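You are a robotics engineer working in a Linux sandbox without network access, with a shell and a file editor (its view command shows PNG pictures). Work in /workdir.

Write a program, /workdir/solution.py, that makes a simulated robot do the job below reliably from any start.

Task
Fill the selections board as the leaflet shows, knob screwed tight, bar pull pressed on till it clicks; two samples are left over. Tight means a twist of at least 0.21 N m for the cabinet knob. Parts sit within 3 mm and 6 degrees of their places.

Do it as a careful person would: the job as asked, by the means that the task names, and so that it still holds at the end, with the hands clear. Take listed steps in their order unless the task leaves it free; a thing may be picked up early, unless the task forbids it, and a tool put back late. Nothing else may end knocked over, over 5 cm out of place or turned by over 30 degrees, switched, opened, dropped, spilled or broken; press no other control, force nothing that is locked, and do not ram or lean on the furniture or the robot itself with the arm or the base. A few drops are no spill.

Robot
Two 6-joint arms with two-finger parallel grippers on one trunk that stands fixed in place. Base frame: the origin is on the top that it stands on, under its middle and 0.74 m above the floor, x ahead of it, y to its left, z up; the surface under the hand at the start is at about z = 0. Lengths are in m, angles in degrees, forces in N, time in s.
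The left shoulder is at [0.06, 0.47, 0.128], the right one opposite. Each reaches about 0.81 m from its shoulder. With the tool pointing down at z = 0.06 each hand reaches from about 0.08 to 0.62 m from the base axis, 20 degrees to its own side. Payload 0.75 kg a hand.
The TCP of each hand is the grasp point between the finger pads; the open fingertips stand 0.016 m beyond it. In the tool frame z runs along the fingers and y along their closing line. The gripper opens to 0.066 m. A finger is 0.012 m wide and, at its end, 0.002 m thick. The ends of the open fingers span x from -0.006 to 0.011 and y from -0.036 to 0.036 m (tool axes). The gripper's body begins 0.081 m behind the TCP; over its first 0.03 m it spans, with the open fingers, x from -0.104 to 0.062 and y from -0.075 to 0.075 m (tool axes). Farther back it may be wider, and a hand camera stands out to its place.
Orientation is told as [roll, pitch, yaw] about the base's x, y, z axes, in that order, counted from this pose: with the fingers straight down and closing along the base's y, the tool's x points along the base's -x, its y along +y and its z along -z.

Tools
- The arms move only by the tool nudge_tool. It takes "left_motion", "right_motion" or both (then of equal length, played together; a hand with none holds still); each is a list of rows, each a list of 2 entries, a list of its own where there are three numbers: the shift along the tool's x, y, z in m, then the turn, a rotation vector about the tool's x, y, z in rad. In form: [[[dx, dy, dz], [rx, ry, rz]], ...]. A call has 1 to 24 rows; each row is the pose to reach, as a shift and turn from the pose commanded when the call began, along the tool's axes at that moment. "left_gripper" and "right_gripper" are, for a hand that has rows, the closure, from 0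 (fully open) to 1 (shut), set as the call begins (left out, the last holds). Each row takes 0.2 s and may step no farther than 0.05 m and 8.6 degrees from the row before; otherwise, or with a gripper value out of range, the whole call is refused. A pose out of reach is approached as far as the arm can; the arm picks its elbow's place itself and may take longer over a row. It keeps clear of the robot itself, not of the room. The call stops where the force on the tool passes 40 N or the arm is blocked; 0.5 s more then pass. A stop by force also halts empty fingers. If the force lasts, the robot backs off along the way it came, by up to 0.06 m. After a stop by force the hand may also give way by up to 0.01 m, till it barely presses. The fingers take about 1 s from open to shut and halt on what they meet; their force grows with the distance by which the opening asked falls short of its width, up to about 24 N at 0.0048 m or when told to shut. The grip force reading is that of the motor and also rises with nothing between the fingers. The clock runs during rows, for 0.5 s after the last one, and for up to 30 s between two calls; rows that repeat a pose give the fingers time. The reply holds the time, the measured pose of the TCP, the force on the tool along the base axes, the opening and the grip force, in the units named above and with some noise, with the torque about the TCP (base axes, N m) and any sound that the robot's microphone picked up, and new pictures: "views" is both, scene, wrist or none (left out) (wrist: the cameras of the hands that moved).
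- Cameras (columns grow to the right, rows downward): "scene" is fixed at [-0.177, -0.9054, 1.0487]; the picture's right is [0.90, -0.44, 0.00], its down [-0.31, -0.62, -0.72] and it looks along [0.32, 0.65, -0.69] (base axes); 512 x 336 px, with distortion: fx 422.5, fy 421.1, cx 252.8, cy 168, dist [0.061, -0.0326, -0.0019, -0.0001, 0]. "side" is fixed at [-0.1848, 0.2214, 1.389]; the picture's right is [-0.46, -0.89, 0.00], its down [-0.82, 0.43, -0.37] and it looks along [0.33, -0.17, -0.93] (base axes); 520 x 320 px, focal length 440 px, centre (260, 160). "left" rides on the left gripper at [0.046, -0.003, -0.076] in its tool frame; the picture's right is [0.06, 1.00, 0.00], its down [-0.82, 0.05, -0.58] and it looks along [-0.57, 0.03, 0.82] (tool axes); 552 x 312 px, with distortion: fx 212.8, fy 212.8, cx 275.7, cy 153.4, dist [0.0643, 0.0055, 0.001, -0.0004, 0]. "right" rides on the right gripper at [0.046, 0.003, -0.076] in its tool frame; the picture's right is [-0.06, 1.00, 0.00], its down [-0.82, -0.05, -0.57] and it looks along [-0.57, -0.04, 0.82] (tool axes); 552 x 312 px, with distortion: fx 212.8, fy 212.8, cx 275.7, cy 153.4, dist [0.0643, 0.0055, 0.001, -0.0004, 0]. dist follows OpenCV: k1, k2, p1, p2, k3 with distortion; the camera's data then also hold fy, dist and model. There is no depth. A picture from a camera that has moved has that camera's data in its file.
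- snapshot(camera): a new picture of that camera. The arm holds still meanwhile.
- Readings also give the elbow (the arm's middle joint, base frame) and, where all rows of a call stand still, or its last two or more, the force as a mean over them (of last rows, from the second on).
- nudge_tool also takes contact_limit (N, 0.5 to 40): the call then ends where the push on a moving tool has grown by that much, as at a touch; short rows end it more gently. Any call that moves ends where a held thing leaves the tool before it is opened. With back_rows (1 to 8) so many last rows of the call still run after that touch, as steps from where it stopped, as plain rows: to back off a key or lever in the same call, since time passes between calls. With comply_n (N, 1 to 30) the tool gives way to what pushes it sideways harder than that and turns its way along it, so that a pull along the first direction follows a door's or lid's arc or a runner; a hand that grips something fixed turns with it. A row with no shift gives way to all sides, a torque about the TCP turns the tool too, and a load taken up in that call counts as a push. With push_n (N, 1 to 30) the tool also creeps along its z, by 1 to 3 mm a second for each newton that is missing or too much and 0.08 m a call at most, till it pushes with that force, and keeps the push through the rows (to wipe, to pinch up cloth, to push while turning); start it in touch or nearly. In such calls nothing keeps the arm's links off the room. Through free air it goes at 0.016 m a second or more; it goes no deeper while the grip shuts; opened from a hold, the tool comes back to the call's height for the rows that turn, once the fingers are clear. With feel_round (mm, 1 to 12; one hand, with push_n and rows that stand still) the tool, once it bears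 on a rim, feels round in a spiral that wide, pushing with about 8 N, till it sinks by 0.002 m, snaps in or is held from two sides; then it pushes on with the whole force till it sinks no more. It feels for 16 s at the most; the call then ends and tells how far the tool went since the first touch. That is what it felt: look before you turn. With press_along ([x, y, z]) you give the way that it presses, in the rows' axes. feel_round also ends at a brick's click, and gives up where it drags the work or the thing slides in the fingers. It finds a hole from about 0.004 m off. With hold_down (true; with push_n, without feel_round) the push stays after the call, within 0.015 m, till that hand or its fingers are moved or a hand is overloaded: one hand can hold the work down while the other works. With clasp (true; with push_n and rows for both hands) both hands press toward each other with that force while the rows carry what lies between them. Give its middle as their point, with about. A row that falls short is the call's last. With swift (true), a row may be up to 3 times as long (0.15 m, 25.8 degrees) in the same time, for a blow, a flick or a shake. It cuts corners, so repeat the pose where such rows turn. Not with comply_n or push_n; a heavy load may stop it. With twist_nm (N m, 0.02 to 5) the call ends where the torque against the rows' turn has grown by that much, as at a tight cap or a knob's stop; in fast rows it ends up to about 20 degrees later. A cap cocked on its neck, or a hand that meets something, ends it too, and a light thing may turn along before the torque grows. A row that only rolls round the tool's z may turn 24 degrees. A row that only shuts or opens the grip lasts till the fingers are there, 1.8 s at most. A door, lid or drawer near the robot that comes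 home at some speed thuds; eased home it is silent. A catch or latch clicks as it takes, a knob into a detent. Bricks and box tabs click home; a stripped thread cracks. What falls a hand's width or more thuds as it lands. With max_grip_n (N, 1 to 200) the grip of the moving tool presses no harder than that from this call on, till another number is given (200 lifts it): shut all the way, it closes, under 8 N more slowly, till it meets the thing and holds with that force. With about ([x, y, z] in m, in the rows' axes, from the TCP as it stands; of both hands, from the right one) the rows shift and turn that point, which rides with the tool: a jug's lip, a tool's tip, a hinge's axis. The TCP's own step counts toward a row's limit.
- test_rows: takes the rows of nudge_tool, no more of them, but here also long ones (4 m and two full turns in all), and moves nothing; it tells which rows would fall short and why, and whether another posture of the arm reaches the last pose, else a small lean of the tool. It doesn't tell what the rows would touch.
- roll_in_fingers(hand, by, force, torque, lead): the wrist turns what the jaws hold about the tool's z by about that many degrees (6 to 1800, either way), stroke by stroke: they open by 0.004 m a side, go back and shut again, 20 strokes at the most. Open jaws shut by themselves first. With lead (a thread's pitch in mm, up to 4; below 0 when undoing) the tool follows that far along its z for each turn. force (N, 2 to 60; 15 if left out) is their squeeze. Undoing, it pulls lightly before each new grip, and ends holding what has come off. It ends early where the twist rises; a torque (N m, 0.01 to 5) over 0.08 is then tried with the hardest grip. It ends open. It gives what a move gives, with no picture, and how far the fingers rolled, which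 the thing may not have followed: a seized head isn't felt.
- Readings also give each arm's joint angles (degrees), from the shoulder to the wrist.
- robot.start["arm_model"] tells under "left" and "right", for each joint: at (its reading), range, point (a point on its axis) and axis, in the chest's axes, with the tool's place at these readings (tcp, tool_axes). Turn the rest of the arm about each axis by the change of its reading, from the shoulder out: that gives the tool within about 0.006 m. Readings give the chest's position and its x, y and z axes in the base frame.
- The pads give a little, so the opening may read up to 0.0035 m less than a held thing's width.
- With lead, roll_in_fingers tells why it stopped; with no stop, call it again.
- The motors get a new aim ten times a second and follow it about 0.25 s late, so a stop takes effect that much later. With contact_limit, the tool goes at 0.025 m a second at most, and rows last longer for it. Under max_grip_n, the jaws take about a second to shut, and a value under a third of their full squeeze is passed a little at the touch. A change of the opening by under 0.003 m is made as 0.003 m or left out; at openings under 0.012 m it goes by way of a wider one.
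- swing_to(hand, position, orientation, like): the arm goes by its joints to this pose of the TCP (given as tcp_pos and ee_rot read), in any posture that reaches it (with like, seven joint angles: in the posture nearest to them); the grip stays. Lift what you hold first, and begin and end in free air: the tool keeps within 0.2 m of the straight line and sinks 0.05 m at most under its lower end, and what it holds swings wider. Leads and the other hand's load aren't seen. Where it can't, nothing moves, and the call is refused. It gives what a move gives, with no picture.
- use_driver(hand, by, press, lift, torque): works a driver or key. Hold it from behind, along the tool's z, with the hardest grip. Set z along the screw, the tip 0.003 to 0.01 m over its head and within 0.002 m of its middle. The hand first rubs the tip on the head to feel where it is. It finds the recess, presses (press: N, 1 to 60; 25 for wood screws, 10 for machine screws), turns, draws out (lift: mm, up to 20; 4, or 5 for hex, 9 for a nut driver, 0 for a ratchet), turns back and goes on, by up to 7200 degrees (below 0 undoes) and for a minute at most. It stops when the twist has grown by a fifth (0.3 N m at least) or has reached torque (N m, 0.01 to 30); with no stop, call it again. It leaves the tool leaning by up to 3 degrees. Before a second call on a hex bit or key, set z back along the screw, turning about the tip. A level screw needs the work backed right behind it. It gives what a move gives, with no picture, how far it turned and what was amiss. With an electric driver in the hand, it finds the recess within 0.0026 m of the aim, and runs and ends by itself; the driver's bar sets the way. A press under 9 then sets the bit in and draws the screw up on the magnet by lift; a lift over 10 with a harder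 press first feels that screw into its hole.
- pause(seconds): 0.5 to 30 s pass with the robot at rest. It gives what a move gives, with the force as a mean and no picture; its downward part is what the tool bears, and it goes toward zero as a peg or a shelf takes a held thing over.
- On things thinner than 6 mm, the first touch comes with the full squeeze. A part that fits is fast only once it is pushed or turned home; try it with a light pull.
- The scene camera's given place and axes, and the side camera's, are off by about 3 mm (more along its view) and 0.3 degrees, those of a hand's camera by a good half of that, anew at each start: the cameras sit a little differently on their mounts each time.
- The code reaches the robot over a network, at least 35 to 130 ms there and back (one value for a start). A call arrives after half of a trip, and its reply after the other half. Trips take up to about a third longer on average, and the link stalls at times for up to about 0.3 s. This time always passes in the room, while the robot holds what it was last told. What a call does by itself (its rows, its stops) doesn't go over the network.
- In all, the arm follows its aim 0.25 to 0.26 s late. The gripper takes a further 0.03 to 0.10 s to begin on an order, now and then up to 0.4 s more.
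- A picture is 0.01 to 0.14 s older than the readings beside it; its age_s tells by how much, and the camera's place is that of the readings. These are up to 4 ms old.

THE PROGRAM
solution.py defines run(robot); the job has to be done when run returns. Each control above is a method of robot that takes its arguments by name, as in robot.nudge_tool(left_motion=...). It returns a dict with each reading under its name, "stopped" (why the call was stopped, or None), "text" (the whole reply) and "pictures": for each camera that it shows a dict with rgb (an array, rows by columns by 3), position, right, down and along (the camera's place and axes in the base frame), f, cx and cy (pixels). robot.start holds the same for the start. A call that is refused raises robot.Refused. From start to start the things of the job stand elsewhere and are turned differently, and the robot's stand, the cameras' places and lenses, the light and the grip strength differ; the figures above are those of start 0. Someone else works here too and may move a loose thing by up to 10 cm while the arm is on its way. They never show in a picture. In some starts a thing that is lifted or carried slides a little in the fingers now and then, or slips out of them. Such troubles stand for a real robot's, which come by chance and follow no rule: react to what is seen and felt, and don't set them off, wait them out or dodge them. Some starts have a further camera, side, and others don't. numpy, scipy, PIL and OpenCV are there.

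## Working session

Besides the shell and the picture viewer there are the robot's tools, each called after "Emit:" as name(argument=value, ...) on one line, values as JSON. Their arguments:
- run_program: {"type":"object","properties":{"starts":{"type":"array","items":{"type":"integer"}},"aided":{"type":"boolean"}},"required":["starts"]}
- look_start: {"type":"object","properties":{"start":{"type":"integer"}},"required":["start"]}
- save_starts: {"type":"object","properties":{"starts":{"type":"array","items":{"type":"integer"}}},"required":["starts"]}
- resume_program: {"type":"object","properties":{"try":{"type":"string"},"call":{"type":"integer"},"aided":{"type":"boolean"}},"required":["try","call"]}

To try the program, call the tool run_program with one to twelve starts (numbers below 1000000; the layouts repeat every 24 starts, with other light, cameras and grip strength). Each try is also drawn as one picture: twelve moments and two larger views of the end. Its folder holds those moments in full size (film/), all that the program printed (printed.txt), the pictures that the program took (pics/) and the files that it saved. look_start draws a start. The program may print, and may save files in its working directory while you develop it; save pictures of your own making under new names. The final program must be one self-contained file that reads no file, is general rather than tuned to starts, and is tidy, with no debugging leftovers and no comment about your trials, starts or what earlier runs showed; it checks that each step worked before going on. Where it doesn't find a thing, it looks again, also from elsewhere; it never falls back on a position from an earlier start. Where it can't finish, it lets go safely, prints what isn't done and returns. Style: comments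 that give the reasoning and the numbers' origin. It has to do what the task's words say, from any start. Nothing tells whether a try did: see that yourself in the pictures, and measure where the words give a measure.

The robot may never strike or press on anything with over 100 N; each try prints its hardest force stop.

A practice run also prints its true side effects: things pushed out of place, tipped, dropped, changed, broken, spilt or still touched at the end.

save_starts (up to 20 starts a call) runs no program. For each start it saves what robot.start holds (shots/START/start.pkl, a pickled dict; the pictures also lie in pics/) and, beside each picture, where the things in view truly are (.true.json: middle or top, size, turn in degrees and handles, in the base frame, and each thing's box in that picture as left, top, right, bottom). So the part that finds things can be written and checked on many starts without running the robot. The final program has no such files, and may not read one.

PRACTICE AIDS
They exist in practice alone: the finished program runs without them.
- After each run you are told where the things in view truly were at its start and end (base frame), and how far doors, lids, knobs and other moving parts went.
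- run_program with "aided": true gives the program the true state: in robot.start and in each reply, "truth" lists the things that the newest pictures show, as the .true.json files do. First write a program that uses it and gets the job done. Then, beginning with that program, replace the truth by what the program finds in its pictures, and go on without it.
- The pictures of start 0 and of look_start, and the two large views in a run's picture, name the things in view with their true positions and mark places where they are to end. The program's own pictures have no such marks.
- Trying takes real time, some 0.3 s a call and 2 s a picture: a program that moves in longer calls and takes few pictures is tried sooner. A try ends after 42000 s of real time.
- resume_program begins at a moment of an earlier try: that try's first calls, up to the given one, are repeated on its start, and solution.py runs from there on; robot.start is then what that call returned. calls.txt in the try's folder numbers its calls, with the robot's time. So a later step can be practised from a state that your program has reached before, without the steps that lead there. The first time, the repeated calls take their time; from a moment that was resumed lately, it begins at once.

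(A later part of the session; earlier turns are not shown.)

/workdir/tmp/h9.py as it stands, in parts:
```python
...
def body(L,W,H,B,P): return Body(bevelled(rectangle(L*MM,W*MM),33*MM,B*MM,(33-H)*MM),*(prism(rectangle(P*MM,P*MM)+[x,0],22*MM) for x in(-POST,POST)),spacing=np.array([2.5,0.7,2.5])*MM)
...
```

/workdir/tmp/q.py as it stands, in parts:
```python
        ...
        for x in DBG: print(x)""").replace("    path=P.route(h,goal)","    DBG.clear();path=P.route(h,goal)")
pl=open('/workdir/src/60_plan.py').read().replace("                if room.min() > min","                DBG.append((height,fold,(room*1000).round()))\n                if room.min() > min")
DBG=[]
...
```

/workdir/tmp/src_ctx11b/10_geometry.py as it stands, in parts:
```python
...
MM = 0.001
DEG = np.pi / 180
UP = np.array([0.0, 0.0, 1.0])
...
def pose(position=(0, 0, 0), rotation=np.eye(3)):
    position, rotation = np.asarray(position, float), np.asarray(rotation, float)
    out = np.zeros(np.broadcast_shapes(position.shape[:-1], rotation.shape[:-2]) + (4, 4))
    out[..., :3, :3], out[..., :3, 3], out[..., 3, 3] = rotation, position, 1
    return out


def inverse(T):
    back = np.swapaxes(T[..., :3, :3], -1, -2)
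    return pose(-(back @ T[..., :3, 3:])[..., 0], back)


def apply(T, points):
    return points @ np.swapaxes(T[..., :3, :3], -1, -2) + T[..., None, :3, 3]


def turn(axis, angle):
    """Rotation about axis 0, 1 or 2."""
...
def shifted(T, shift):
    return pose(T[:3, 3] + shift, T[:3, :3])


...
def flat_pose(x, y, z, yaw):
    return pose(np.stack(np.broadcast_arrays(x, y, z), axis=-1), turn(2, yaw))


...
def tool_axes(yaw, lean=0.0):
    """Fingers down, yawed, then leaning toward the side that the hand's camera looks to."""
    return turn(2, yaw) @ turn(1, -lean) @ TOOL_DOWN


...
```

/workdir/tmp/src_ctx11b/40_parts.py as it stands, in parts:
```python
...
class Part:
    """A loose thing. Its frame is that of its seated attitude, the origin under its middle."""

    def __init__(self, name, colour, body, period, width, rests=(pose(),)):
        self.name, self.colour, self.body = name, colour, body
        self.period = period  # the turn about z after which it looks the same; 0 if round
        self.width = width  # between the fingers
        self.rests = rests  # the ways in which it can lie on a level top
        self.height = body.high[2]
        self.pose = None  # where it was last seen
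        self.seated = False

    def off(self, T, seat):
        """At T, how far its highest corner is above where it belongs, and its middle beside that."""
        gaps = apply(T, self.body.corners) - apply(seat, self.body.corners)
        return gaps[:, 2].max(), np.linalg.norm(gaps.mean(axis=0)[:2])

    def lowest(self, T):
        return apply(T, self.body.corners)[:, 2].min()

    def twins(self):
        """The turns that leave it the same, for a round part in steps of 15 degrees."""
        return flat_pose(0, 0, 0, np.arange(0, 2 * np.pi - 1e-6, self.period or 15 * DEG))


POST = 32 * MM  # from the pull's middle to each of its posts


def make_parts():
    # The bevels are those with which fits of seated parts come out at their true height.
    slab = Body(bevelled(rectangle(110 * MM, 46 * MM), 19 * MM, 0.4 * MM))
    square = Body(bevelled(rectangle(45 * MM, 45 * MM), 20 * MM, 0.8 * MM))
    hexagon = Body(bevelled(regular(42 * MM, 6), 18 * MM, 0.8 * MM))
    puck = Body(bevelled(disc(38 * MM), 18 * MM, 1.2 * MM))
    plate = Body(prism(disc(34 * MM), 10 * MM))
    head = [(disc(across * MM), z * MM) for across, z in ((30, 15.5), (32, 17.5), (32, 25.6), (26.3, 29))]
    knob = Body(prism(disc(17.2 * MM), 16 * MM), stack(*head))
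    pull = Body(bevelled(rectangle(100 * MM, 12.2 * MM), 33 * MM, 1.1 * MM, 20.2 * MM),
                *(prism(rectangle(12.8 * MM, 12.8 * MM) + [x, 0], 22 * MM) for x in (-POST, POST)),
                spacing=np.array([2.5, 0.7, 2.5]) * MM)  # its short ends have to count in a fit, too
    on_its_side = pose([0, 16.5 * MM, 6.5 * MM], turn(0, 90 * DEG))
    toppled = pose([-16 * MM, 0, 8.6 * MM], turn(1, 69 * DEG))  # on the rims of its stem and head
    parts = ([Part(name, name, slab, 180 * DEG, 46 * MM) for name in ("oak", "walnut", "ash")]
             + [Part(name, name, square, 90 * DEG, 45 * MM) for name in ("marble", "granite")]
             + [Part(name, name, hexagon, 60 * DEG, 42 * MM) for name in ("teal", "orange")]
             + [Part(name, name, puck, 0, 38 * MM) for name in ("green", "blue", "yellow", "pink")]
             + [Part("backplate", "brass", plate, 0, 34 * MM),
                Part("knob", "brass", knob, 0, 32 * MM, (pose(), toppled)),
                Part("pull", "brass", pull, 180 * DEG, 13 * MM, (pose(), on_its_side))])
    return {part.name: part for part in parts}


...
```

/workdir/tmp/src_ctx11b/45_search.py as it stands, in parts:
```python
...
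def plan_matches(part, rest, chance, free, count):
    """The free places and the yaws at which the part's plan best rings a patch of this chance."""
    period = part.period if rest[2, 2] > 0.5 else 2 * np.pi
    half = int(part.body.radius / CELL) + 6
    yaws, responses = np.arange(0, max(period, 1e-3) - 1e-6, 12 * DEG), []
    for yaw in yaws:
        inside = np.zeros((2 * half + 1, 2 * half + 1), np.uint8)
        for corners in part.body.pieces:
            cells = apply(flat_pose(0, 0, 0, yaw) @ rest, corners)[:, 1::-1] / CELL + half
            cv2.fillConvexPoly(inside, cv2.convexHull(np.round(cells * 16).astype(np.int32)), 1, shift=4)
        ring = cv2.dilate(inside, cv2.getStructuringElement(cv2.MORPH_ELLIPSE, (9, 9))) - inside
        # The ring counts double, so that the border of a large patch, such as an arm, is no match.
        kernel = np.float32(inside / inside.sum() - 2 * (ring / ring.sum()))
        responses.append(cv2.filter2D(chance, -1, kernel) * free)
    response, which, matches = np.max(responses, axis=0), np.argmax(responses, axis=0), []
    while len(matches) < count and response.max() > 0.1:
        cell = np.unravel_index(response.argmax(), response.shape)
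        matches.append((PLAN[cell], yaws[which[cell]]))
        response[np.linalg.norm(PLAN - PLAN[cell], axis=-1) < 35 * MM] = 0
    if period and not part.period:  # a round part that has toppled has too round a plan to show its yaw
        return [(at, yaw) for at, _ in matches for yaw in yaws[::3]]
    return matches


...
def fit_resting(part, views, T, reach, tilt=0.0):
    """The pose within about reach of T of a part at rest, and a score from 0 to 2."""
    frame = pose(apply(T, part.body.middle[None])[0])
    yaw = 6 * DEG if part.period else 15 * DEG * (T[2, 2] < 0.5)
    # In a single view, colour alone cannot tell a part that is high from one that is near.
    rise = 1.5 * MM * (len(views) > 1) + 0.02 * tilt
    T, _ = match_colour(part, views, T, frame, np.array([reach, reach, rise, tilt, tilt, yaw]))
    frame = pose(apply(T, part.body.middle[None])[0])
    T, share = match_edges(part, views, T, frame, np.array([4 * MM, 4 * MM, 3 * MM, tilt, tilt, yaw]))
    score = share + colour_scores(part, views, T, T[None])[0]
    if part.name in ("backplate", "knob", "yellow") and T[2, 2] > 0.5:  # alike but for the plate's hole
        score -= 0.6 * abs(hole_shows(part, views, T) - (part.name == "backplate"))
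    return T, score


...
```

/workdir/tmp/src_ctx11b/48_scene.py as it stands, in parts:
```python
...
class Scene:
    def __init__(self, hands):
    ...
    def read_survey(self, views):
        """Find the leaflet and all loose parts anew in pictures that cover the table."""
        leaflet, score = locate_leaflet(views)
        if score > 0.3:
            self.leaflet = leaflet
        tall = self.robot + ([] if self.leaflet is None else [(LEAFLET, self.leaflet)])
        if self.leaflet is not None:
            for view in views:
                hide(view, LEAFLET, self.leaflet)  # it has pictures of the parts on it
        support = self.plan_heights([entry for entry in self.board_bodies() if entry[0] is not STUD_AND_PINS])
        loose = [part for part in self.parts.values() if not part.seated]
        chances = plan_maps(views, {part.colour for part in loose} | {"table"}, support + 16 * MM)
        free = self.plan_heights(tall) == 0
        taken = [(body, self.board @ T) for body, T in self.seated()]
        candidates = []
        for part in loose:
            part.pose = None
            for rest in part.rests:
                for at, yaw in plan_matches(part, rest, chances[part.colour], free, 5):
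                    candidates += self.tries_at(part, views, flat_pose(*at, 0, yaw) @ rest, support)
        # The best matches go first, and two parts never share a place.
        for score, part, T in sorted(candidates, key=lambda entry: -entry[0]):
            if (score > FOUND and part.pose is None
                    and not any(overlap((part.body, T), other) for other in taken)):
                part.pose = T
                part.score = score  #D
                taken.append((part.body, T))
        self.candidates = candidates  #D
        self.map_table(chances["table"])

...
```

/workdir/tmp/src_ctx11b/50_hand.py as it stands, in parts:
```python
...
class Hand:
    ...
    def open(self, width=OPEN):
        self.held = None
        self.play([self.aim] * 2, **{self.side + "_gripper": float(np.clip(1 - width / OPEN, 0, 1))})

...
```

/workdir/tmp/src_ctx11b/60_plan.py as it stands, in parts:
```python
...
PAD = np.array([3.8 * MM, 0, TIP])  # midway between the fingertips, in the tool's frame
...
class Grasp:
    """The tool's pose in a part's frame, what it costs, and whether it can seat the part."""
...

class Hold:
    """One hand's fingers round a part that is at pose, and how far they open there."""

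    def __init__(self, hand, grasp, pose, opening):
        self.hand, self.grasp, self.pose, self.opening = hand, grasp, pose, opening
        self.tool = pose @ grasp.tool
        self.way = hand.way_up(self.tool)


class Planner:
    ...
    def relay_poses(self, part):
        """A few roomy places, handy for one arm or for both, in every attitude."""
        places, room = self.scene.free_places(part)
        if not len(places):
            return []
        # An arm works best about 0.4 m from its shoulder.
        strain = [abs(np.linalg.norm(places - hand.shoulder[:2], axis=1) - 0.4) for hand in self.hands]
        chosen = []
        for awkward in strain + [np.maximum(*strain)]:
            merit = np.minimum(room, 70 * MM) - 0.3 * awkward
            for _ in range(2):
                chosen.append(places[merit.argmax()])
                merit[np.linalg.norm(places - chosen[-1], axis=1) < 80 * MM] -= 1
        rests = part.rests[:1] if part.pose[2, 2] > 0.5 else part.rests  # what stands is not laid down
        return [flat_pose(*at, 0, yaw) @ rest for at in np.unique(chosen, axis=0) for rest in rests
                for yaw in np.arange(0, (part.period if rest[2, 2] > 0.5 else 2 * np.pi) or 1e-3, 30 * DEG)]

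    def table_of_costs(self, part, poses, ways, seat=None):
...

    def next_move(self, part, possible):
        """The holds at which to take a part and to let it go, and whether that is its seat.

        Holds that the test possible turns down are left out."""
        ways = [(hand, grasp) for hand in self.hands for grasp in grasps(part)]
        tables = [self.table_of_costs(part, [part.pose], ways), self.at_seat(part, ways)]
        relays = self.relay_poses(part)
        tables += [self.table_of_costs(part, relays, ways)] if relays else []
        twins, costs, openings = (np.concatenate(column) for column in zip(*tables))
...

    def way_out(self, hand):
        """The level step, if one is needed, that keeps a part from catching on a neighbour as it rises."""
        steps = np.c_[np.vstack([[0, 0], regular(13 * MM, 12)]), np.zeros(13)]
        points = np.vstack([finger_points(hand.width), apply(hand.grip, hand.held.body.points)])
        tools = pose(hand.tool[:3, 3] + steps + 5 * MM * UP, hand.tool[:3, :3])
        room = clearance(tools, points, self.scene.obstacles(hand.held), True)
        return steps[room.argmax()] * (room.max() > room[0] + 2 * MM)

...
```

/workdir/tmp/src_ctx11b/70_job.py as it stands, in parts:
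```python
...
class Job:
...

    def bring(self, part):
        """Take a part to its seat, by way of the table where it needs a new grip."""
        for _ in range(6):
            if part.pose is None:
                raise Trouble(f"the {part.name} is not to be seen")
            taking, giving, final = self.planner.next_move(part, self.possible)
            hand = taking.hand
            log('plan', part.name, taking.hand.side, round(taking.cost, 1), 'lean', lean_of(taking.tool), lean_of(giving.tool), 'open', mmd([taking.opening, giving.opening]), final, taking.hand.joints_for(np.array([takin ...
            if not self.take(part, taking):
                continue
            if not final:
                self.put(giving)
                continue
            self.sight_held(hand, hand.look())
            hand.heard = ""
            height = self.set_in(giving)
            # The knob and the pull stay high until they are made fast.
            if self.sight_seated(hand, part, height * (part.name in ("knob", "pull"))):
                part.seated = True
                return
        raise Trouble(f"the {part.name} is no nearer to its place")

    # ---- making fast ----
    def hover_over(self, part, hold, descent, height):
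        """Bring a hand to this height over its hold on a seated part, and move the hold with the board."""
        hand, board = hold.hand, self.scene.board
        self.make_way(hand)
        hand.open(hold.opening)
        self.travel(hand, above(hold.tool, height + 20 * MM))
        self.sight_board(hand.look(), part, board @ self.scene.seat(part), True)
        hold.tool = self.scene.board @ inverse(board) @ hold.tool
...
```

```bash
cd /workdir && python3 - <<'E'
def sub(p,old,new):
    s=open(p).read();assert s.count(old)==1,(p,old,s.count(old));open(p,'w').write(s.replace(old,new))
P='src/40_parts.py'
sub(P,'''    def __init__(self, name, colour, body, period, width, rests=(pose(),)):
''','''    def __init__(self, name, colour, body, period, width, rests=(pose(),), narrow=None, tilts=(90, 50)):
''')
sub(P,'''        self.width = width  # between the fingers
        self.rests = rests  # the ways in which it can lie on a level top
        self.height = body.high[2]
        self.pose = None  # where it was last seen
        self.seated = False
''','''        self.height = body.high[2]
        self.widths = width, narrow or self.height  # between the fingers, as a rule and when upset
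        self.rests = rests  # the usual ways in which it lies on a level top
        # A fall can leave it upset, on its edge, head or back. Poised, it is past tipping out of that.
        self.fallen, self.poised = (self.tilted(tilt * DEG) for tilt in tilts)
        self.pose = None  # where it was last seen
        self.handled = self.seated = False

    @property
    def upset(self):
        return self.pose is not None and bool(self.pose[2, 2] < self.fallen[2, 2] + 0.35)

    @property
    def width(self):
        return self.widths[self.upset]

    def tilted(self, tilt):
        """Its pose on a level top when it is tilted over one of its long sides."""
        axes = turn(0, tilt) @ turn(2, 90 * DEG * (self.period == 60 * DEG))  # a hexagon's flats face x
        T = pose(-axes @ self.body.middle, axes)
        return shifted(T, -self.lowest(T) * UP)
''')
sub(P,'''Part("knob", "brass", knob, 0, 32 * MM, (pose(), toppled)),''','''Part("knob", "brass", knob, 0, 32 * MM, (pose(), toppled), 17.2 * MM, (180, 75)),''')
sub(P,'''Part("pull", "brass", pull, 180 * DEG, 13 * MM, (pose(), on_its_side))])''','''Part("pull", "brass", pull, 180 * DEG, 13 * MM, (pose(), on_its_side), 13 * MM, (180, 125))])''')
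P='src/45_search.py'
sub(P,'''period = part.period if rest[2, 2] > 0.5 else 2 * np.pi''','''period = part.period if abs(rest[2, 2]) > 0.5 else 2 * np.pi''')
sub(P,'''15 * DEG * (T[2, 2] < 0.5)''','''15 * DEG * (abs(T[2, 2]) < 0.5)''')
P='src/48_scene.py'
sub(P,'''            for rest in part.rests:
''','''            for rest in [*part.rests, part.fallen] if part.handled else part.rests:
''')
P='src/60_plan.py'
sub(P,'''class Hold:
''','''def righting_grasps(part):
    """Ways to take an upset part near its top: by the knob's stem, the pull's post, or its faces."""
    # The knob has to be turned by 105 degrees, and the gripper's body lets it lean 46 and 59.
    along, depth, yaw, leans = {"knob": (0, 4.5, 90, (-46, -25, 0, 25)),
                                "pull": (POST, 6, 90, (-25, 0, 25))}.get(part.name, (0, 8, 0, (-20, 0, 20)))
    back = inverse(part.fallen)
    top = apply(part.fallen, part.body.corners)[:, 2].max()
    tip = apply(back, np.array([[along, 0, top - depth * MM]]))[0] / MM
    return [Grasp(tip, back[:3, :3] @ tool_axes((yaw + half) * DEG, lean * DEG), (lean / 30) ** 2, False,
                  PAD - 4 * MM * UP) for half in (0, 180) for lean in leans]


class Hold:
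''')
sub(P,'''        rests = part.rests[:1] if part.pose[2, 2] > 0.5 else part.rests  # what stands is not laid down
        return [flat_pose(*at, 0, yaw) @ rest for at in np.unique(chosen, axis=0) for rest in rests
                for yaw in np.arange(0, (part.period if rest[2, 2] > 0.5 else 2 * np.pi) or 1e-3, 30 * DEG)]
''','''        if part.upset:
            rests = part.fallen, part.poised
        else:
            rests = part.rests[:1] if part.pose[2, 2] > 0.5 else part.rests  # what stands is not laid down
        return [flat_pose(*at, 0, yaw) @ rest for at in np.unique(chosen, axis=0) for rest in rests
                for yaw in np.arange(0, (part.period if rest[2, 2] > 0.9 else 2 * np.pi) or 1e-3, 30 * DEG)]
''')
s=open(P).read();print(s[s.index('    def next_move'):s.index('    def way_out')])
s=open('src/70_job.py').read();print(s[s.index('    def bring'):s.index('    # ---- making fast')])
E
```

```text
    def next_move(self, part, possible):
        """The holds at which to take a part and to let it go, and whether that is its seat.

        Holds that the test possible turns down are left out."""
        ways = [(hand, grasp) for hand in self.hands for grasp in grasps(part)]
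        tables = [self.table_of_costs(part, [part.pose], ways), self.at_seat(part, ways)]
        relays = self.relay_poses(part)
        tables += [self.table_of_costs(part, relays, ways)] if relays else []
        twins, costs, openings = (np.concatenate(column) for column in zip(*tables))
        for _ in range(40):
            best = costs.min(axis=2)
            # What is still to pay once the part lies at each pose: 0 is its start and 1 its seat.
            onward = np.where(np.arange(len(best)) == 1, 0.0, np.inf)
            for _ in range(2 * bool(relays)):
                onward[2:] = self.RELAY + (best[2:] + (best + onward[:, None]).min(axis=0)).min(axis=1)
            total = best[0] + best + onward[:, None]
            if np.isinf(total.min()):
                break
            target, way = np.unravel_index(total.argmin(), total.shape)
            holds = []
            for k in (0, target):
                twin = costs[k, way].argmin()
                hold = Hold(*ways[way], twins[k, twin], openings[k, way, twin])
                hold.cost = total.min()  #D
                if not possible(hold):
                    log('refused', part.name, k, way, twin)  #D
                    costs[k, way, twin] = np.inf
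                    break
                holds.append(hold)
            else:
                return *holds, target == 1
        raise Trouble(f"no hand can take the {part.name} from where it is to its place")


    def bring(self, part):
        """Take a part to its seat, by way of the table where it needs a new grip."""
        for _ in range(6):
            if part.pose is None:
                raise Trouble(f"the {part.name} is not to be seen")
            taking, giving, final = self.planner.next_move(part, self.possible)
            hand = taking.hand
            log('plan', part.name, taking.hand.side, round(taking.cost, 1), 'lean', lean_of(taking.tool), lean_of(giving.tool), 'open', mmd([taking.opening, giving.opening]), final, taking.hand.joints_for(np.array([taking.tool, giving.tool])).ravel() // DEG)  #D
            if not self.take(part, taking):
                continue
            if not final:
                self.put(giving)
                continue
            self.sight_held(hand, hand.look())
            hand.heard = ""
            height = self.set_in(giving)
            # The knob and the pull stay high until they are made fast.
            if self.sight_seated(hand, part, height * (part.name in ("knob", "pull"))):
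                part.seated = True
                return
        raise Trouble(f"the {part.name} is no nearer to its place")
```

```bash
cd /workdir && md5sum solution.py tmp/clean_ctx11b.py && wc -l solution.py src/*.py && diff -ru tmp/src_ctx11b src | head -250
```

```text
fca9c7ac2ec7d300d4cf5d34259f9453  solution.py
fca9c7ac2ec7d300d4cf5d34259f9453  tmp/clean_ctx11b.py
  2166 solution.py
   153 src/10_geometry.py
   148 src/20_camera.py
    54 src/25_fingers.py
   146 src/30_board.py
   311 src/40_parts.py
   130 src/45_search.py
   128 src/48_scene.py
   301 src/50_hand.py
   303 src/60_plan.py
   555 src/70_job.py
  4395 total
diff -ru tmp/src_ctx11b/40_parts.py src/40_parts.py
--- tmp/src_ctx11b/40_parts.py	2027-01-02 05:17:04.351115539 +0000
+++ src/40_parts.py	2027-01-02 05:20:03.809031678 +0000
@@ -142,14 +142,30 @@
 class Part:
     """A loose thing. Its frame is that of its seated attitude, the origin under its middle."""
 
-    def __init__(self, name, colour, body, period, width, rests=(pose(),)):
+    def __init__(self, name, colour, body, period, width, rests=(pose(),), narrow=None, tilts=(90, 50)):
         self.name, self.colour, self.body = name, colour, body
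         self.period = period  # the turn about z after which it looks the same; 0 if round
-        self.width = width  # between the fingers
-        self.rests = rests  # the ways in which it can lie on a level top
         self.height = body.high[2]
+        self.widths = width, narrow or self.height  # between the fingers, as a rule and when upset
+        self.rests = rests  # the usual ways in which it lies on a level top
+        # A fall can leave it upset, on its edge, head or back. Poised, it is past tipping out of that.
+        self.fallen, self.poised = (self.tilted(tilt * DEG) for tilt in tilts)
         self.pose = None  # where it was last seen
-        self.seated = False
+        self.handled = self.seated = False
+
+    @property
+    def upset(self):
+        return self.pose is not None and bool(self.pose[2, 2] < self.fallen[2, 2] + 0.35)
+
+    @property
+    def width(self):
+        return self.widths[self.upset]
+
+    def tilted(self, tilt):
+        """Its pose on a level top when it is tilted over one of its long sides."""
+        axes = turn(0, tilt) @ turn(2, 90 * DEG * (self.period == 60 * DEG))  # a hexagon's flats face x
+        T = pose(-axes @ self.body.middle, axes)
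+        return shifted(T, -self.lowest(T) * UP)
 
     def off(self, T, seat):
         """At T, how far its highest corner is above where it belongs, and its middle beside that."""
@@ -186,8 +202,8 @@
              + [Part(name, name, hexagon, 60 * DEG, 42 * MM) for name in ("teal", "orange")]
              + [Part(name, name, puck, 0, 38 * MM) for name in ("green", "blue", "yellow", "pink")]
              + [Part("backplate", "brass", plate, 0, 34 * MM),
-                Part("knob", "brass", knob, 0, 32 * MM, (pose(), toppled)),
-                Part("pull", "brass", pull, 180 * DEG, 13 * MM, (pose(), on_its_side))])
+                Part("knob", "brass", knob, 0, 32 * MM, (pose(), toppled), 17.2 * MM, (180, 75)),
+                Part("pull", "brass", pull, 180 * DEG, 13 * MM, (pose(), on_its_side), 13 * MM, (180, 125))])
     return {part.name: part for part in parts}
 
 
diff -ru tmp/src_ctx11b/45_search.py src/45_search.py
--- tmp/src_ctx11b/45_search.py	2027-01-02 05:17:04.351048979 +0000
+++ src/45_search.py	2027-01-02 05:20:03.812147290 +0000
@@ -72,7 +72,7 @@
 
 def plan_matches(part, rest, chance, free, count):
     """The free places and the yaws at which the part's plan best rings a patch of this chance."""
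-    period = part.period if rest[2, 2] > 0.5 else 2 * np.pi
+    period = part.period if abs(rest[2, 2]) > 0.5 else 2 * np.pi
     half = int(part.body.radius / CELL) + 6
     yaws, responses = np.arange(0, max(period, 1e-3) - 1e-6, 12 * DEG), []
     for yaw in yaws:
@@ -109,7 +109,7 @@
 def fit_resting(part, views, T, reach, tilt=0.0):
     """The pose within about reach of T of a part at rest, and a score from 0 to 2."""
     frame = pose(apply(T, part.body.middle[None])[0])
-    yaw = 6 * DEG if part.period else 15 * DEG * (T[2, 2] < 0.5)
+    yaw = 6 * DEG if part.period else 15 * DEG * (abs(T[2, 2]) < 0.5)
     # In a single view, colour alone cannot tell a part that is high from one that is near.
     rise = 1.5 * MM * (len(views) > 1) + 0.02 * tilt
     T, _ = match_colour(part, views, T, frame, np.array([reach, reach, rise, tilt, tilt, yaw]))
diff -ru tmp/src_ctx11b/48_scene.py src/48_scene.py
--- tmp/src_ctx11b/48_scene.py	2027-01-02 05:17:04.350987939 +0000
+++ src/48_scene.py	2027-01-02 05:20:03.813467671 +0000
@@ -77,7 +77,7 @@
         candidates = []
         for part in loose:
             part.pose = None
-            for rest in part.rests:
+            for rest in [*part.rests, part.fallen] if part.handled else part.rests:
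                 for at, yaw in plan_matches(part, rest, chances[part.colour], free, 5):
                     candidates += self.tries_at(part, views, flat_pose(*at, 0, yaw) @ rest, support)
         # The best matches go first, and two parts never share a place.
diff -ru tmp/src_ctx11b/60_plan.py src/60_plan.py
--- tmp/src_ctx11b/60_plan.py	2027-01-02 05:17:04.351883630 +0000
+++ src/60_plan.py	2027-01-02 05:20:03.814711302 +0000
@@ -93,6 +93,18 @@
                     for x in (-POST, POST)]
 
 
+def righting_grasps(part):
+    """Ways to take an upset part near its top: by the knob's stem, the pull's post, or its faces."""
+    # The knob has to be turned by 105 degrees, and the gripper's body lets it lean 46 and 59.
+    along, depth, yaw, leans = {"knob": (0, 4.5, 90, (-46, -25, 0, 25)),
+                                "pull": (POST, 6, 90, (-25, 0, 25))}.get(part.name, (0, 8, 0, (-20, 0, 20)))
+    back = inverse(part.fallen)
+    top = apply(part.fallen, part.body.corners)[:, 2].max()
+    tip = apply(back, np.array([[along, 0, top - depth * MM]]))[0] / MM
+    return [Grasp(tip, back[:3, :3] @ tool_axes((yaw + half) * DEG, lean * DEG), (lean / 30) ** 2, False,
+                  PAD - 4 * MM * UP) for half in (0, 180) for lean in leans]
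+
+
 class Hold:
     """One hand's fingers round a part that is at pose, and how far they open there."""
 
@@ -156,9 +168,12 @@
             for _ in range(2):
                 chosen.append(places[merit.argmax()])
                 merit[np.linalg.norm(places - chosen[-1], axis=1) < 80 * MM] -= 1
-        rests = part.rests[:1] if part.pose[2, 2] > 0.5 else part.rests  # what stands is not laid down
+        if part.upset:
+            rests = part.fallen, part.poised
+        else:
+            rests = part.rests[:1] if part.pose[2, 2] > 0.5 else part.rests  # what stands is not laid down
         return [flat_pose(*at, 0, yaw) @ rest for at in np.unique(chosen, axis=0) for rest in rests
-                for yaw in np.arange(0, (part.period if rest[2, 2] > 0.5 else 2 * np.pi) or 1e-3, 30 * DEG)]
+                for yaw in np.arange(0, (part.period if rest[2, 2] > 0.9 else 2 * np.pi) or 1e-3, 30 * DEG)]
 
     def table_of_costs(self, part, poses, ways, seat=None):
         """Costs and openings by pose of the part, way of holding it and twin of that pose."""
```

```bash
cd /workdir && cat src/60_plan.py
```

```text
# --------------------------------------------------------------------------------------
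# Planning: which hand takes a part how, by way of which places, and along which path
# --------------------------------------------------------------------------------------
PAD = np.array([3.8 * MM, 0, TIP])  # midway between the fingertips, in the tool's frame
ROOMY = 40 * MM  # more room than this is not told apart
FIRST_TURN = 255 * DEG  # the wrist's turn that works the knob onto its stud before it is let go


def grid(xs, ys, zs):
    return np.stack(np.meshgrid(xs, ys, zs), axis=-1).reshape(-1, 3) * MM


def finger_points(opening):
    """Points over both fingers, which taper from their feet to a tip of 12 by 2.5 mm."""
    z = np.array([16, 13, 10, 7, 4, 0, -5, -12, -20, -30, -41, -60])
    back, front, thick = (np.interp(z, [-81, -41, 16], sizes)
                          for sizes in ([-35, -23, -2], [35, 26, 10], [42, 31, 2.5]))
    points = np.vstack([np.c_[back + share * (front - back), outer * thick, z] for share, outer in
                        ((0, 0), (0, 1), (0.25, 1), (0.5, 1), (0.75, 1), (1, 1), (1, 0))])
    points = points * MM + [0, opening / 2, 0]
    return np.vstack([points, points * [1, -1, 1]])


# The gripper's body as the robot's description gives it, its camera, and the wrist behind it.
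HOUSING = np.vstack([grid(np.linspace(-104, 62, 9), np.linspace(-75, 75, 8), [-81]),
                     grid([-104, 62], np.linspace(-75, 75, 6), [-111]),
                     grid(np.linspace(-70, 30, 4), [-75, 75], [-111]),
                     grid([32, 58], [-16, 16], [-71]),
                     grid([-70, 0, 62], [-60, 0, 60], [-140]), grid([-45, 0, 45], [-45, 0, 45], [-190])])


def clearance(tools, points, obstacles, overhang=False):
    """For each pose of the tool, how far these points of it stay from the obstacles.

    With overhang, what is lower than all the points does not count. The table is granted
    10 mm: its height is well known, and a part that is set down touches it first."""
    points = apply(tools, points)
    low, high = points.min(axis=1), points.max(axis=1)
    room = np.minimum(low[:, 2] + 10 * MM, ROOMY)
    for body, T in obstacles:
        corners = apply(T, body.corners)
        near = ((low < corners.max(axis=0) + ROOMY) & (high > corners.min(axis=0) - ROOMY)).all(axis=1)
        if overhang:
            near &= low[:, 2] < corners[:, 2].max()
        local = apply(inverse(T), points[near])
        close = ((local > body.low - ROOMY) & (local < body.high + ROOMY)).all(axis=-1)
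        distances = np.full(close.shape, ROOMY)
        distances[close] = body.distances(local[close])
        room[near] = np.minimum(room[near], distances.min(axis=1))
    return room


def shortage(have, want, least):
    """A cost that is 1 at want, grows fast below it and is endless below least."""
    return np.where(have > least, (want / np.maximum(have, least)) ** 2, np.inf)


class Grasp:
    """The tool's pose in a part's frame, what it costs, and whether it can seat the part."""

    def __init__(self, tip, axes, cost=0.0, seats=True, on_tool=PAD):
        self.tool = pose(np.array(tip) * MM - axes @ on_tool, axes)
        self.cost, self.seats = cost, seats


def grasps(part):
    leans = np.array([0, -10, 10, -20, 20, -30, 30, -40, 40]) * DEG
    # Leaning forward costs more: the camera then looks flatly along the table.
    costs = (leans / np.where(leans > 0, 22 * DEG, 30 * DEG)) ** 2
    if part.name != "pull":
        # The fingertips end 3 mm above a recess's rim, and take the knob round its whole head.
        # A slab is held 20 mm off its middle, so that the camera sees both of its ends. Where
        # there is no room for that, it is taken by either end and brought to a better place.
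        places = [(-20, 0), (-42, 3), (42, 3)] if part.period == 180 * DEG else [(0, 0)]
        tip = {"backplate": 4, "knob": 12}.get(part.name, min(part.height / MM - 9, 10))
        yaw = 90 * DEG if part.period == 60 * DEG else 0  # a hexagon's flats face x
        axial = part.name == "knob"  # the wrist has to turn it about its own axis
        return [Grasp([along, 0, tip + 6 * abs(np.sin(lean))], tool_axes(yaw, lean), cost + extra,
                      not extra and abs(lean) < (5 if axial else 35) * DEG, PAD * [not axial, 1, 1])
                for along, extra in places for lean, cost in zip(leans, costs)
                if part.name != "backplate" or abs(lean) < 25 * DEG]
    # Upright, the bar is held off its middle for the same reason.
    found = [Grasp([-16, 0, 21], tool_axes(0, lean), cost) for lean, cost in zip(leans[:3], costs)]
    lying = part.rests[1][:3, :3].T
    for yaw in (0, np.pi):
        found += [Grasp([along, -3 + 6 * abs(np.sin(lean)), 26.5], lying @ tool_axes(yaw, lean),
                        cost + 2 * bool(along), False)
                  for along in (0, -14, 14) for lean, cost in zip(leans[:7], costs)]
    # To stand it up, the fingers take a post, closing along the bar. Slanting by 36 degrees while
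    # it lies and by 54 once it stands, the gripper's body stays just clear of the table.
    slanted = lying @ tool_axes(-90 * DEG, -36 * DEG)
    return found + [Grasp([x / MM, -0.8, 8], slanted, 0.0, False, np.array([-1.3 * MM, 0, TIP]))
                    for x in (-POST, POST)]


def righting_grasps(part):
    """Ways to take an upset part near its top: by the knob's stem, the pull's post, or its faces."""
    # The knob has to be turned by 105 degrees, and the gripper's body lets it lean 46 and 59.
    along, depth, yaw, leans = {"knob": (0, 4.5, 90, (-46, -25, 0, 25)),
                                "pull": (POST, 6, 90, (-25, 0, 25))}.get(part.name, (0, 8, 0, (-20, 0, 20)))
    back = inverse(part.fallen)
    top = apply(part.fallen, part.body.corners)[:, 2].max()
    tip = apply(back, np.array([[along, 0, top - depth * MM]]))[0] / MM
    return [Grasp(tip, back[:3, :3] @ tool_axes((yaw + half) * DEG, lean * DEG), (lean / 30) ** 2, False,
                  PAD - 4 * MM * UP) for half in (0, 180) for lean in leans]


class Hold:
    """One hand's fingers round a part that is at pose, and how far they open there."""

    def __init__(self, hand, grasp, pose, opening):
        self.hand, self.grasp, self.pose, self.opening = hand, grasp, pose, opening
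        self.tool = pose @ grasp.tool
        self.way = hand.way_up(self.tool)


class Planner:
    RELAY = 3.0  # the cost of putting a part down and taking it up again

    def __init__(self, scene, hands):
        self.scene, self.hands = scene, hands

    def board_in_view(self, hand, tools):
        """How much of the board's pattern the camera sees ahead of the fingers; 1 is plenty."""
        local = apply(inverse(tools @ hand.mount()) @ self.scene.board, BOARD_EDGES.points[::4])
        uv = hand.lens.pixels(local)
        shown = hand.lens.clear(uv) & (uv[..., 1] < hand.lens.centre[1] + 20) & (local[..., 2] > 0)
        return (shown * (0.1 / np.maximum(local[..., 2], 0.08)) ** 2).sum(axis=1) / 30

    def rate(self, hand, part, tools, at_seat):
        """The cost of each of these poses of the tool, and the opening that suits it."""
        # Approaches begin 65 mm higher, and at 25 mm they still sweep by about 10 mm.
        midway, risen = (pose(tools[:, :3, 3] + height * hand.way_up(tools), tools[:, :3, :3])
                         for height in (25 * MM, 65 * MM))
        costs = shortage(np.minimum(hand.reaches(tools), hand.reaches(risen)), 10 * DEG, 3.5 * DEG)
        # Far out, a jerk of the shoulder moves the tool by 4 mm; a wound wrist makes for long ways.
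        far = np.linalg.norm(tools[:, :2, 3] - hand.shoulder[:2], axis=1)
        costs += (np.maximum(far - 0.5, 0) / 0.08) ** 2 + 0.3 * np.nan_to_num(hand.wound(tools) / np.pi) ** 2
        costs += (tools[:, 2, 1] / 0.2) ** 2  # the fingers should close level
        if at_seat and part.name == "knob":
            costs[hand.wound(tools) > 165 * DEG - FIRST_TURN] = np.inf
        openings, some = np.zeros(len(tools)), np.isfinite(costs)
        if some.any():
            tools, obstacles = tools[some], self.scene.obstacles(part)
            room = np.minimum(*(clearance(T, HOUSING, obstacles) for T in (tools, risen[some])))
            costs[some] += shortage(room, 13 * MM, 6 * MM)
            # The tool swerves by up to 5 mm as it lifts, so the fingers open wide where they can.
            widths = part.width + np.array([18, 12, 8]) * MM
            tight = np.array([shortage(clearance(tools, fingers, obstacles, True), 4 * MM, MM)
                              + shortage(clearance(midway[some], fingers, self.scene.robot), 10 * MM, 4 * MM)
                              for fingers in map(finger_points, widths)]) + [[0], [0.4], [1.2]]
            costs[some] += tight.min(axis=0)
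            openings[some] = widths[tight.argmin(axis=0)]
            if at_seat:
                costs[some] += 0.5 / (0.2 + self.board_in_view(hand, tools))
        return costs, openings

    def relay_poses(self, part):
        """A few roomy places, handy for one arm or for both, in every attitude."""
        places, room = self.scene.free_places(part)
        if not len(places):
            return []
        # An arm works best about 0.4 m from its shoulder.
        strain = [abs(np.linalg.norm(places - hand.shoulder[:2], axis=1) - 0.4) for hand in self.hands]
        chosen = []
        for awkward in strain + [np.maximum(*strain)]:
            merit = np.minimum(room, 70 * MM) - 0.3 * awkward
            for _ in range(2):
                chosen.append(places[merit.argmax()])
                merit[np.linalg.norm(places - chosen[-1], axis=1) < 80 * MM] -= 1
        if part.upset:
            rests = part.fallen, part.poised
        else:
            rests = part.rests[:1] if part.pose[2, 2] > 0.5 else part.rests  # what stands is not laid down
        return [flat_pose(*at, 0, yaw) @ rest for at in np.unique(chosen, axis=0) for rest in rests
                for yaw in np.arange(0, (part.period if rest[2, 2] > 0.9 else 2 * np.pi) or 1e-3, 30 * DEG)]

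    def table_of_costs(self, part, poses, ways, seat=None):
        """Costs and openings by pose of the part, way of holding it and twin of that pose."""
        twins = np.array(poses)[:, None] @ part.twins()
        costs, openings = np.full((2, len(poses), len(ways), twins.shape[1]), np.inf)
        for k, (hand, grasp) in enumerate(ways):
            if grasp.seats or not seat:
                rated = self.rate(hand, part, (twins @ grasp.tool).reshape(-1, 4, 4), seat)
                costs[:, k], openings[:, k] = np.reshape(rated, (2, len(poses), -1))
        return twins, costs + np.array([grasp.cost for _, grasp in ways])[:, None], openings

    def at_seat(self, part, ways):
        # At its seat a part is reckoned 2 mm high: it may drop the last bit.
        seat = shifted(self.scene.board @ self.scene.seat(part), 2 * MM * UP)
        return self.table_of_costs(part, [seat], ways, True)

    def best_at_seat(self, part, choices):
        """The best hold on a seated part with one of these grasps."""
        ways = [(hand, grasp) for hand in self.hands for grasp in choices]
        (twins,), (costs,), (openings,) = self.at_seat(part, ways)
        if np.isinf(costs.min()):
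            raise Trouble(f"no hand can get at the {part.name} on the board")
        way, twin = np.unravel_index(costs.argmin(), costs.shape)
        return Hold(*ways[way], shifted(twins[twin], -2 * MM * UP), openings[way, twin])

    def next_move(self, part, possible):
        """The holds at which to take a part and to let it go, and whether that is its seat.

        Holds that the test possible turns down are left out."""
        ways = [(hand, grasp) for hand in self.hands for grasp in grasps(part)]
        tables = [self.table_of_costs(part, [part.pose], ways), self.at_seat(part, ways)]
        relays = self.relay_poses(part)
        tables += [self.table_of_costs(part, relays, ways)] if relays else []
        twins, costs, openings = (np.concatenate(column) for column in zip(*tables))
        for _ in range(40):
            best = costs.min(axis=2)
            # What is still to pay once the part lies at each pose: 0 is its start and 1 its seat.
            onward = np.where(np.arange(len(best)) == 1, 0.0, np.inf)
            for _ in range(2 * bool(relays)):
                onward[2:] = self.RELAY + (best[2:] + (best + onward[:, None]).min(axis=0)).min(axis=1)
            total = best[0] + best + onward[:, None]
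            if np.isinf(total.min()):
                break
            target, way = np.unravel_index(total.argmin(), total.shape)
            holds = []
            for k in (0, target):
                twin = costs[k, way].argmin()
                hold = Hold(*ways[way], twins[k, twin], openings[k, way, twin])
                hold.cost = total.min()  #D
                if not possible(hold):
                    log('refused', part.name, k, way, twin)  #D
                    costs[k, way, twin] = np.inf
                    break
                holds.append(hold)
            else:
                return *holds, target == 1
        raise Trouble(f"no hand can take the {part.name} from where it is to its place")

    def way_out(self, hand):
        """The level step, if one is needed, that keeps a part from catching on a neighbour as it rises."""
        steps = np.c_[np.vstack([[0, 0], regular(13 * MM, 12)]), np.zeros(13)]
        points = np.vstack([finger_points(hand.width), apply(hand.grip, hand.held.body.points)])
        tools = pose(hand.tool[:3, 3] + steps + 5 * MM * UP, hand.tool[:3, :3])
        room = clearance(tools, points, self.scene.obstacles(hand.held), True)
        return steps[room.argmax()] * (room.max() > room[0] + 2 * MM)

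    def route(self, hand, goal, then=(), must=False):
        """Rows from where the hand is to goal.

        None if every path is too tight, or if the controller would not go on to the poses then.
        With must, the least tight one will do."""
        if hand.reaches(goal) < 0:
            return None
        points = np.vstack([HOUSING, finger_points(hand.width)[::2]])
        if hand.held:
            points = np.vstack([points, apply(hand.grip, hand.held.body.points[::5])])
        obstacles = self.scene.obstacles(hand.held)
        found, roomy = [], False
        for count, (path, detour) in enumerate(paths(hand, goal)):
            room = clearance(np.array(path), points, obstacles)
            roomy |= room.min() > min(room[0], room[-1], 16 * MM) - 2 * MM
            if must or room.min() > min(room[0], room[-1], 6 * MM) - MM:
                danger = ((20 * MM / np.maximum(room, MM)) ** 3 - (20 * MM / ROOMY) ** 3).sum()
                found.append((danger + detour, path))
            if roomy and count >= 11:
                break
        for _, path in sorted(found, key=lambda entry: entry[0])[:12 if must else 3]:
            if hand.allowed(path, then):
                self.last_room = clearance(np.array(path), points, obstacles)  #D
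                return path
        return None


def paths(hand, goal):
    """Ways to goal that go up, across by the joints, and down, each with a cost for its detour.

    Twelve plain ones come first. The others bend at random, for the gripper's wide body may have
    to turn sooner, later or elsewhere so as not to swing into the leaflet or the mast."""
    random = np.random.default_rng(0)
    for bent in [False] + [True] * 6:
        for height in (70 * MM, 100 * MM, 140 * MM, 200 * MM):
            a, b = (highest(hand, T, height) for T in (hand.aim, goal))
            for fold in (0, 0.5, 1):
                if not bent:
                    across = hand.arc(b, a, fold)
                else:
                    first, last = hand.joints_for(np.array([a, b]))
                    q = first + random.uniform(0, 1, 4)[[0, 1, 1, 2, 1, 3]] * (last - first)
                    q[0] += random.uniform(-1, 1) * 35 * DEG
                    via = hand.tool_at(q + fold * random.uniform() * np.nan_to_num(FOLDED - q))
                    across = hand.arc(via, a) + hand.arc(b, via)
                # The arm trails its aim, so it waits a row at each corner.
                path = hand.line(a, 15 * MM) + across + [b] + hand.line(goal, 15 * MM, b)
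                yield path, 20 * height + 2 * fold


def above(tool, height=40 * MM, way=UP):
    return shifted(tool, height * way)


def highest(hand, tool, height):
    """The tool raised to this height, or as far toward it as the arm reaches."""
    poses = pose(tool[:3, 3] + np.linspace(0, max(height - tool[2, 3], 0), 12)[:, None] * UP, tool[:3, :3])
    margins = hand.reaches(poses)
    return poses[np.cumprod(margins > min(2 * DEG, margins[0] - 0.5 * DEG)).sum() - 1]
```

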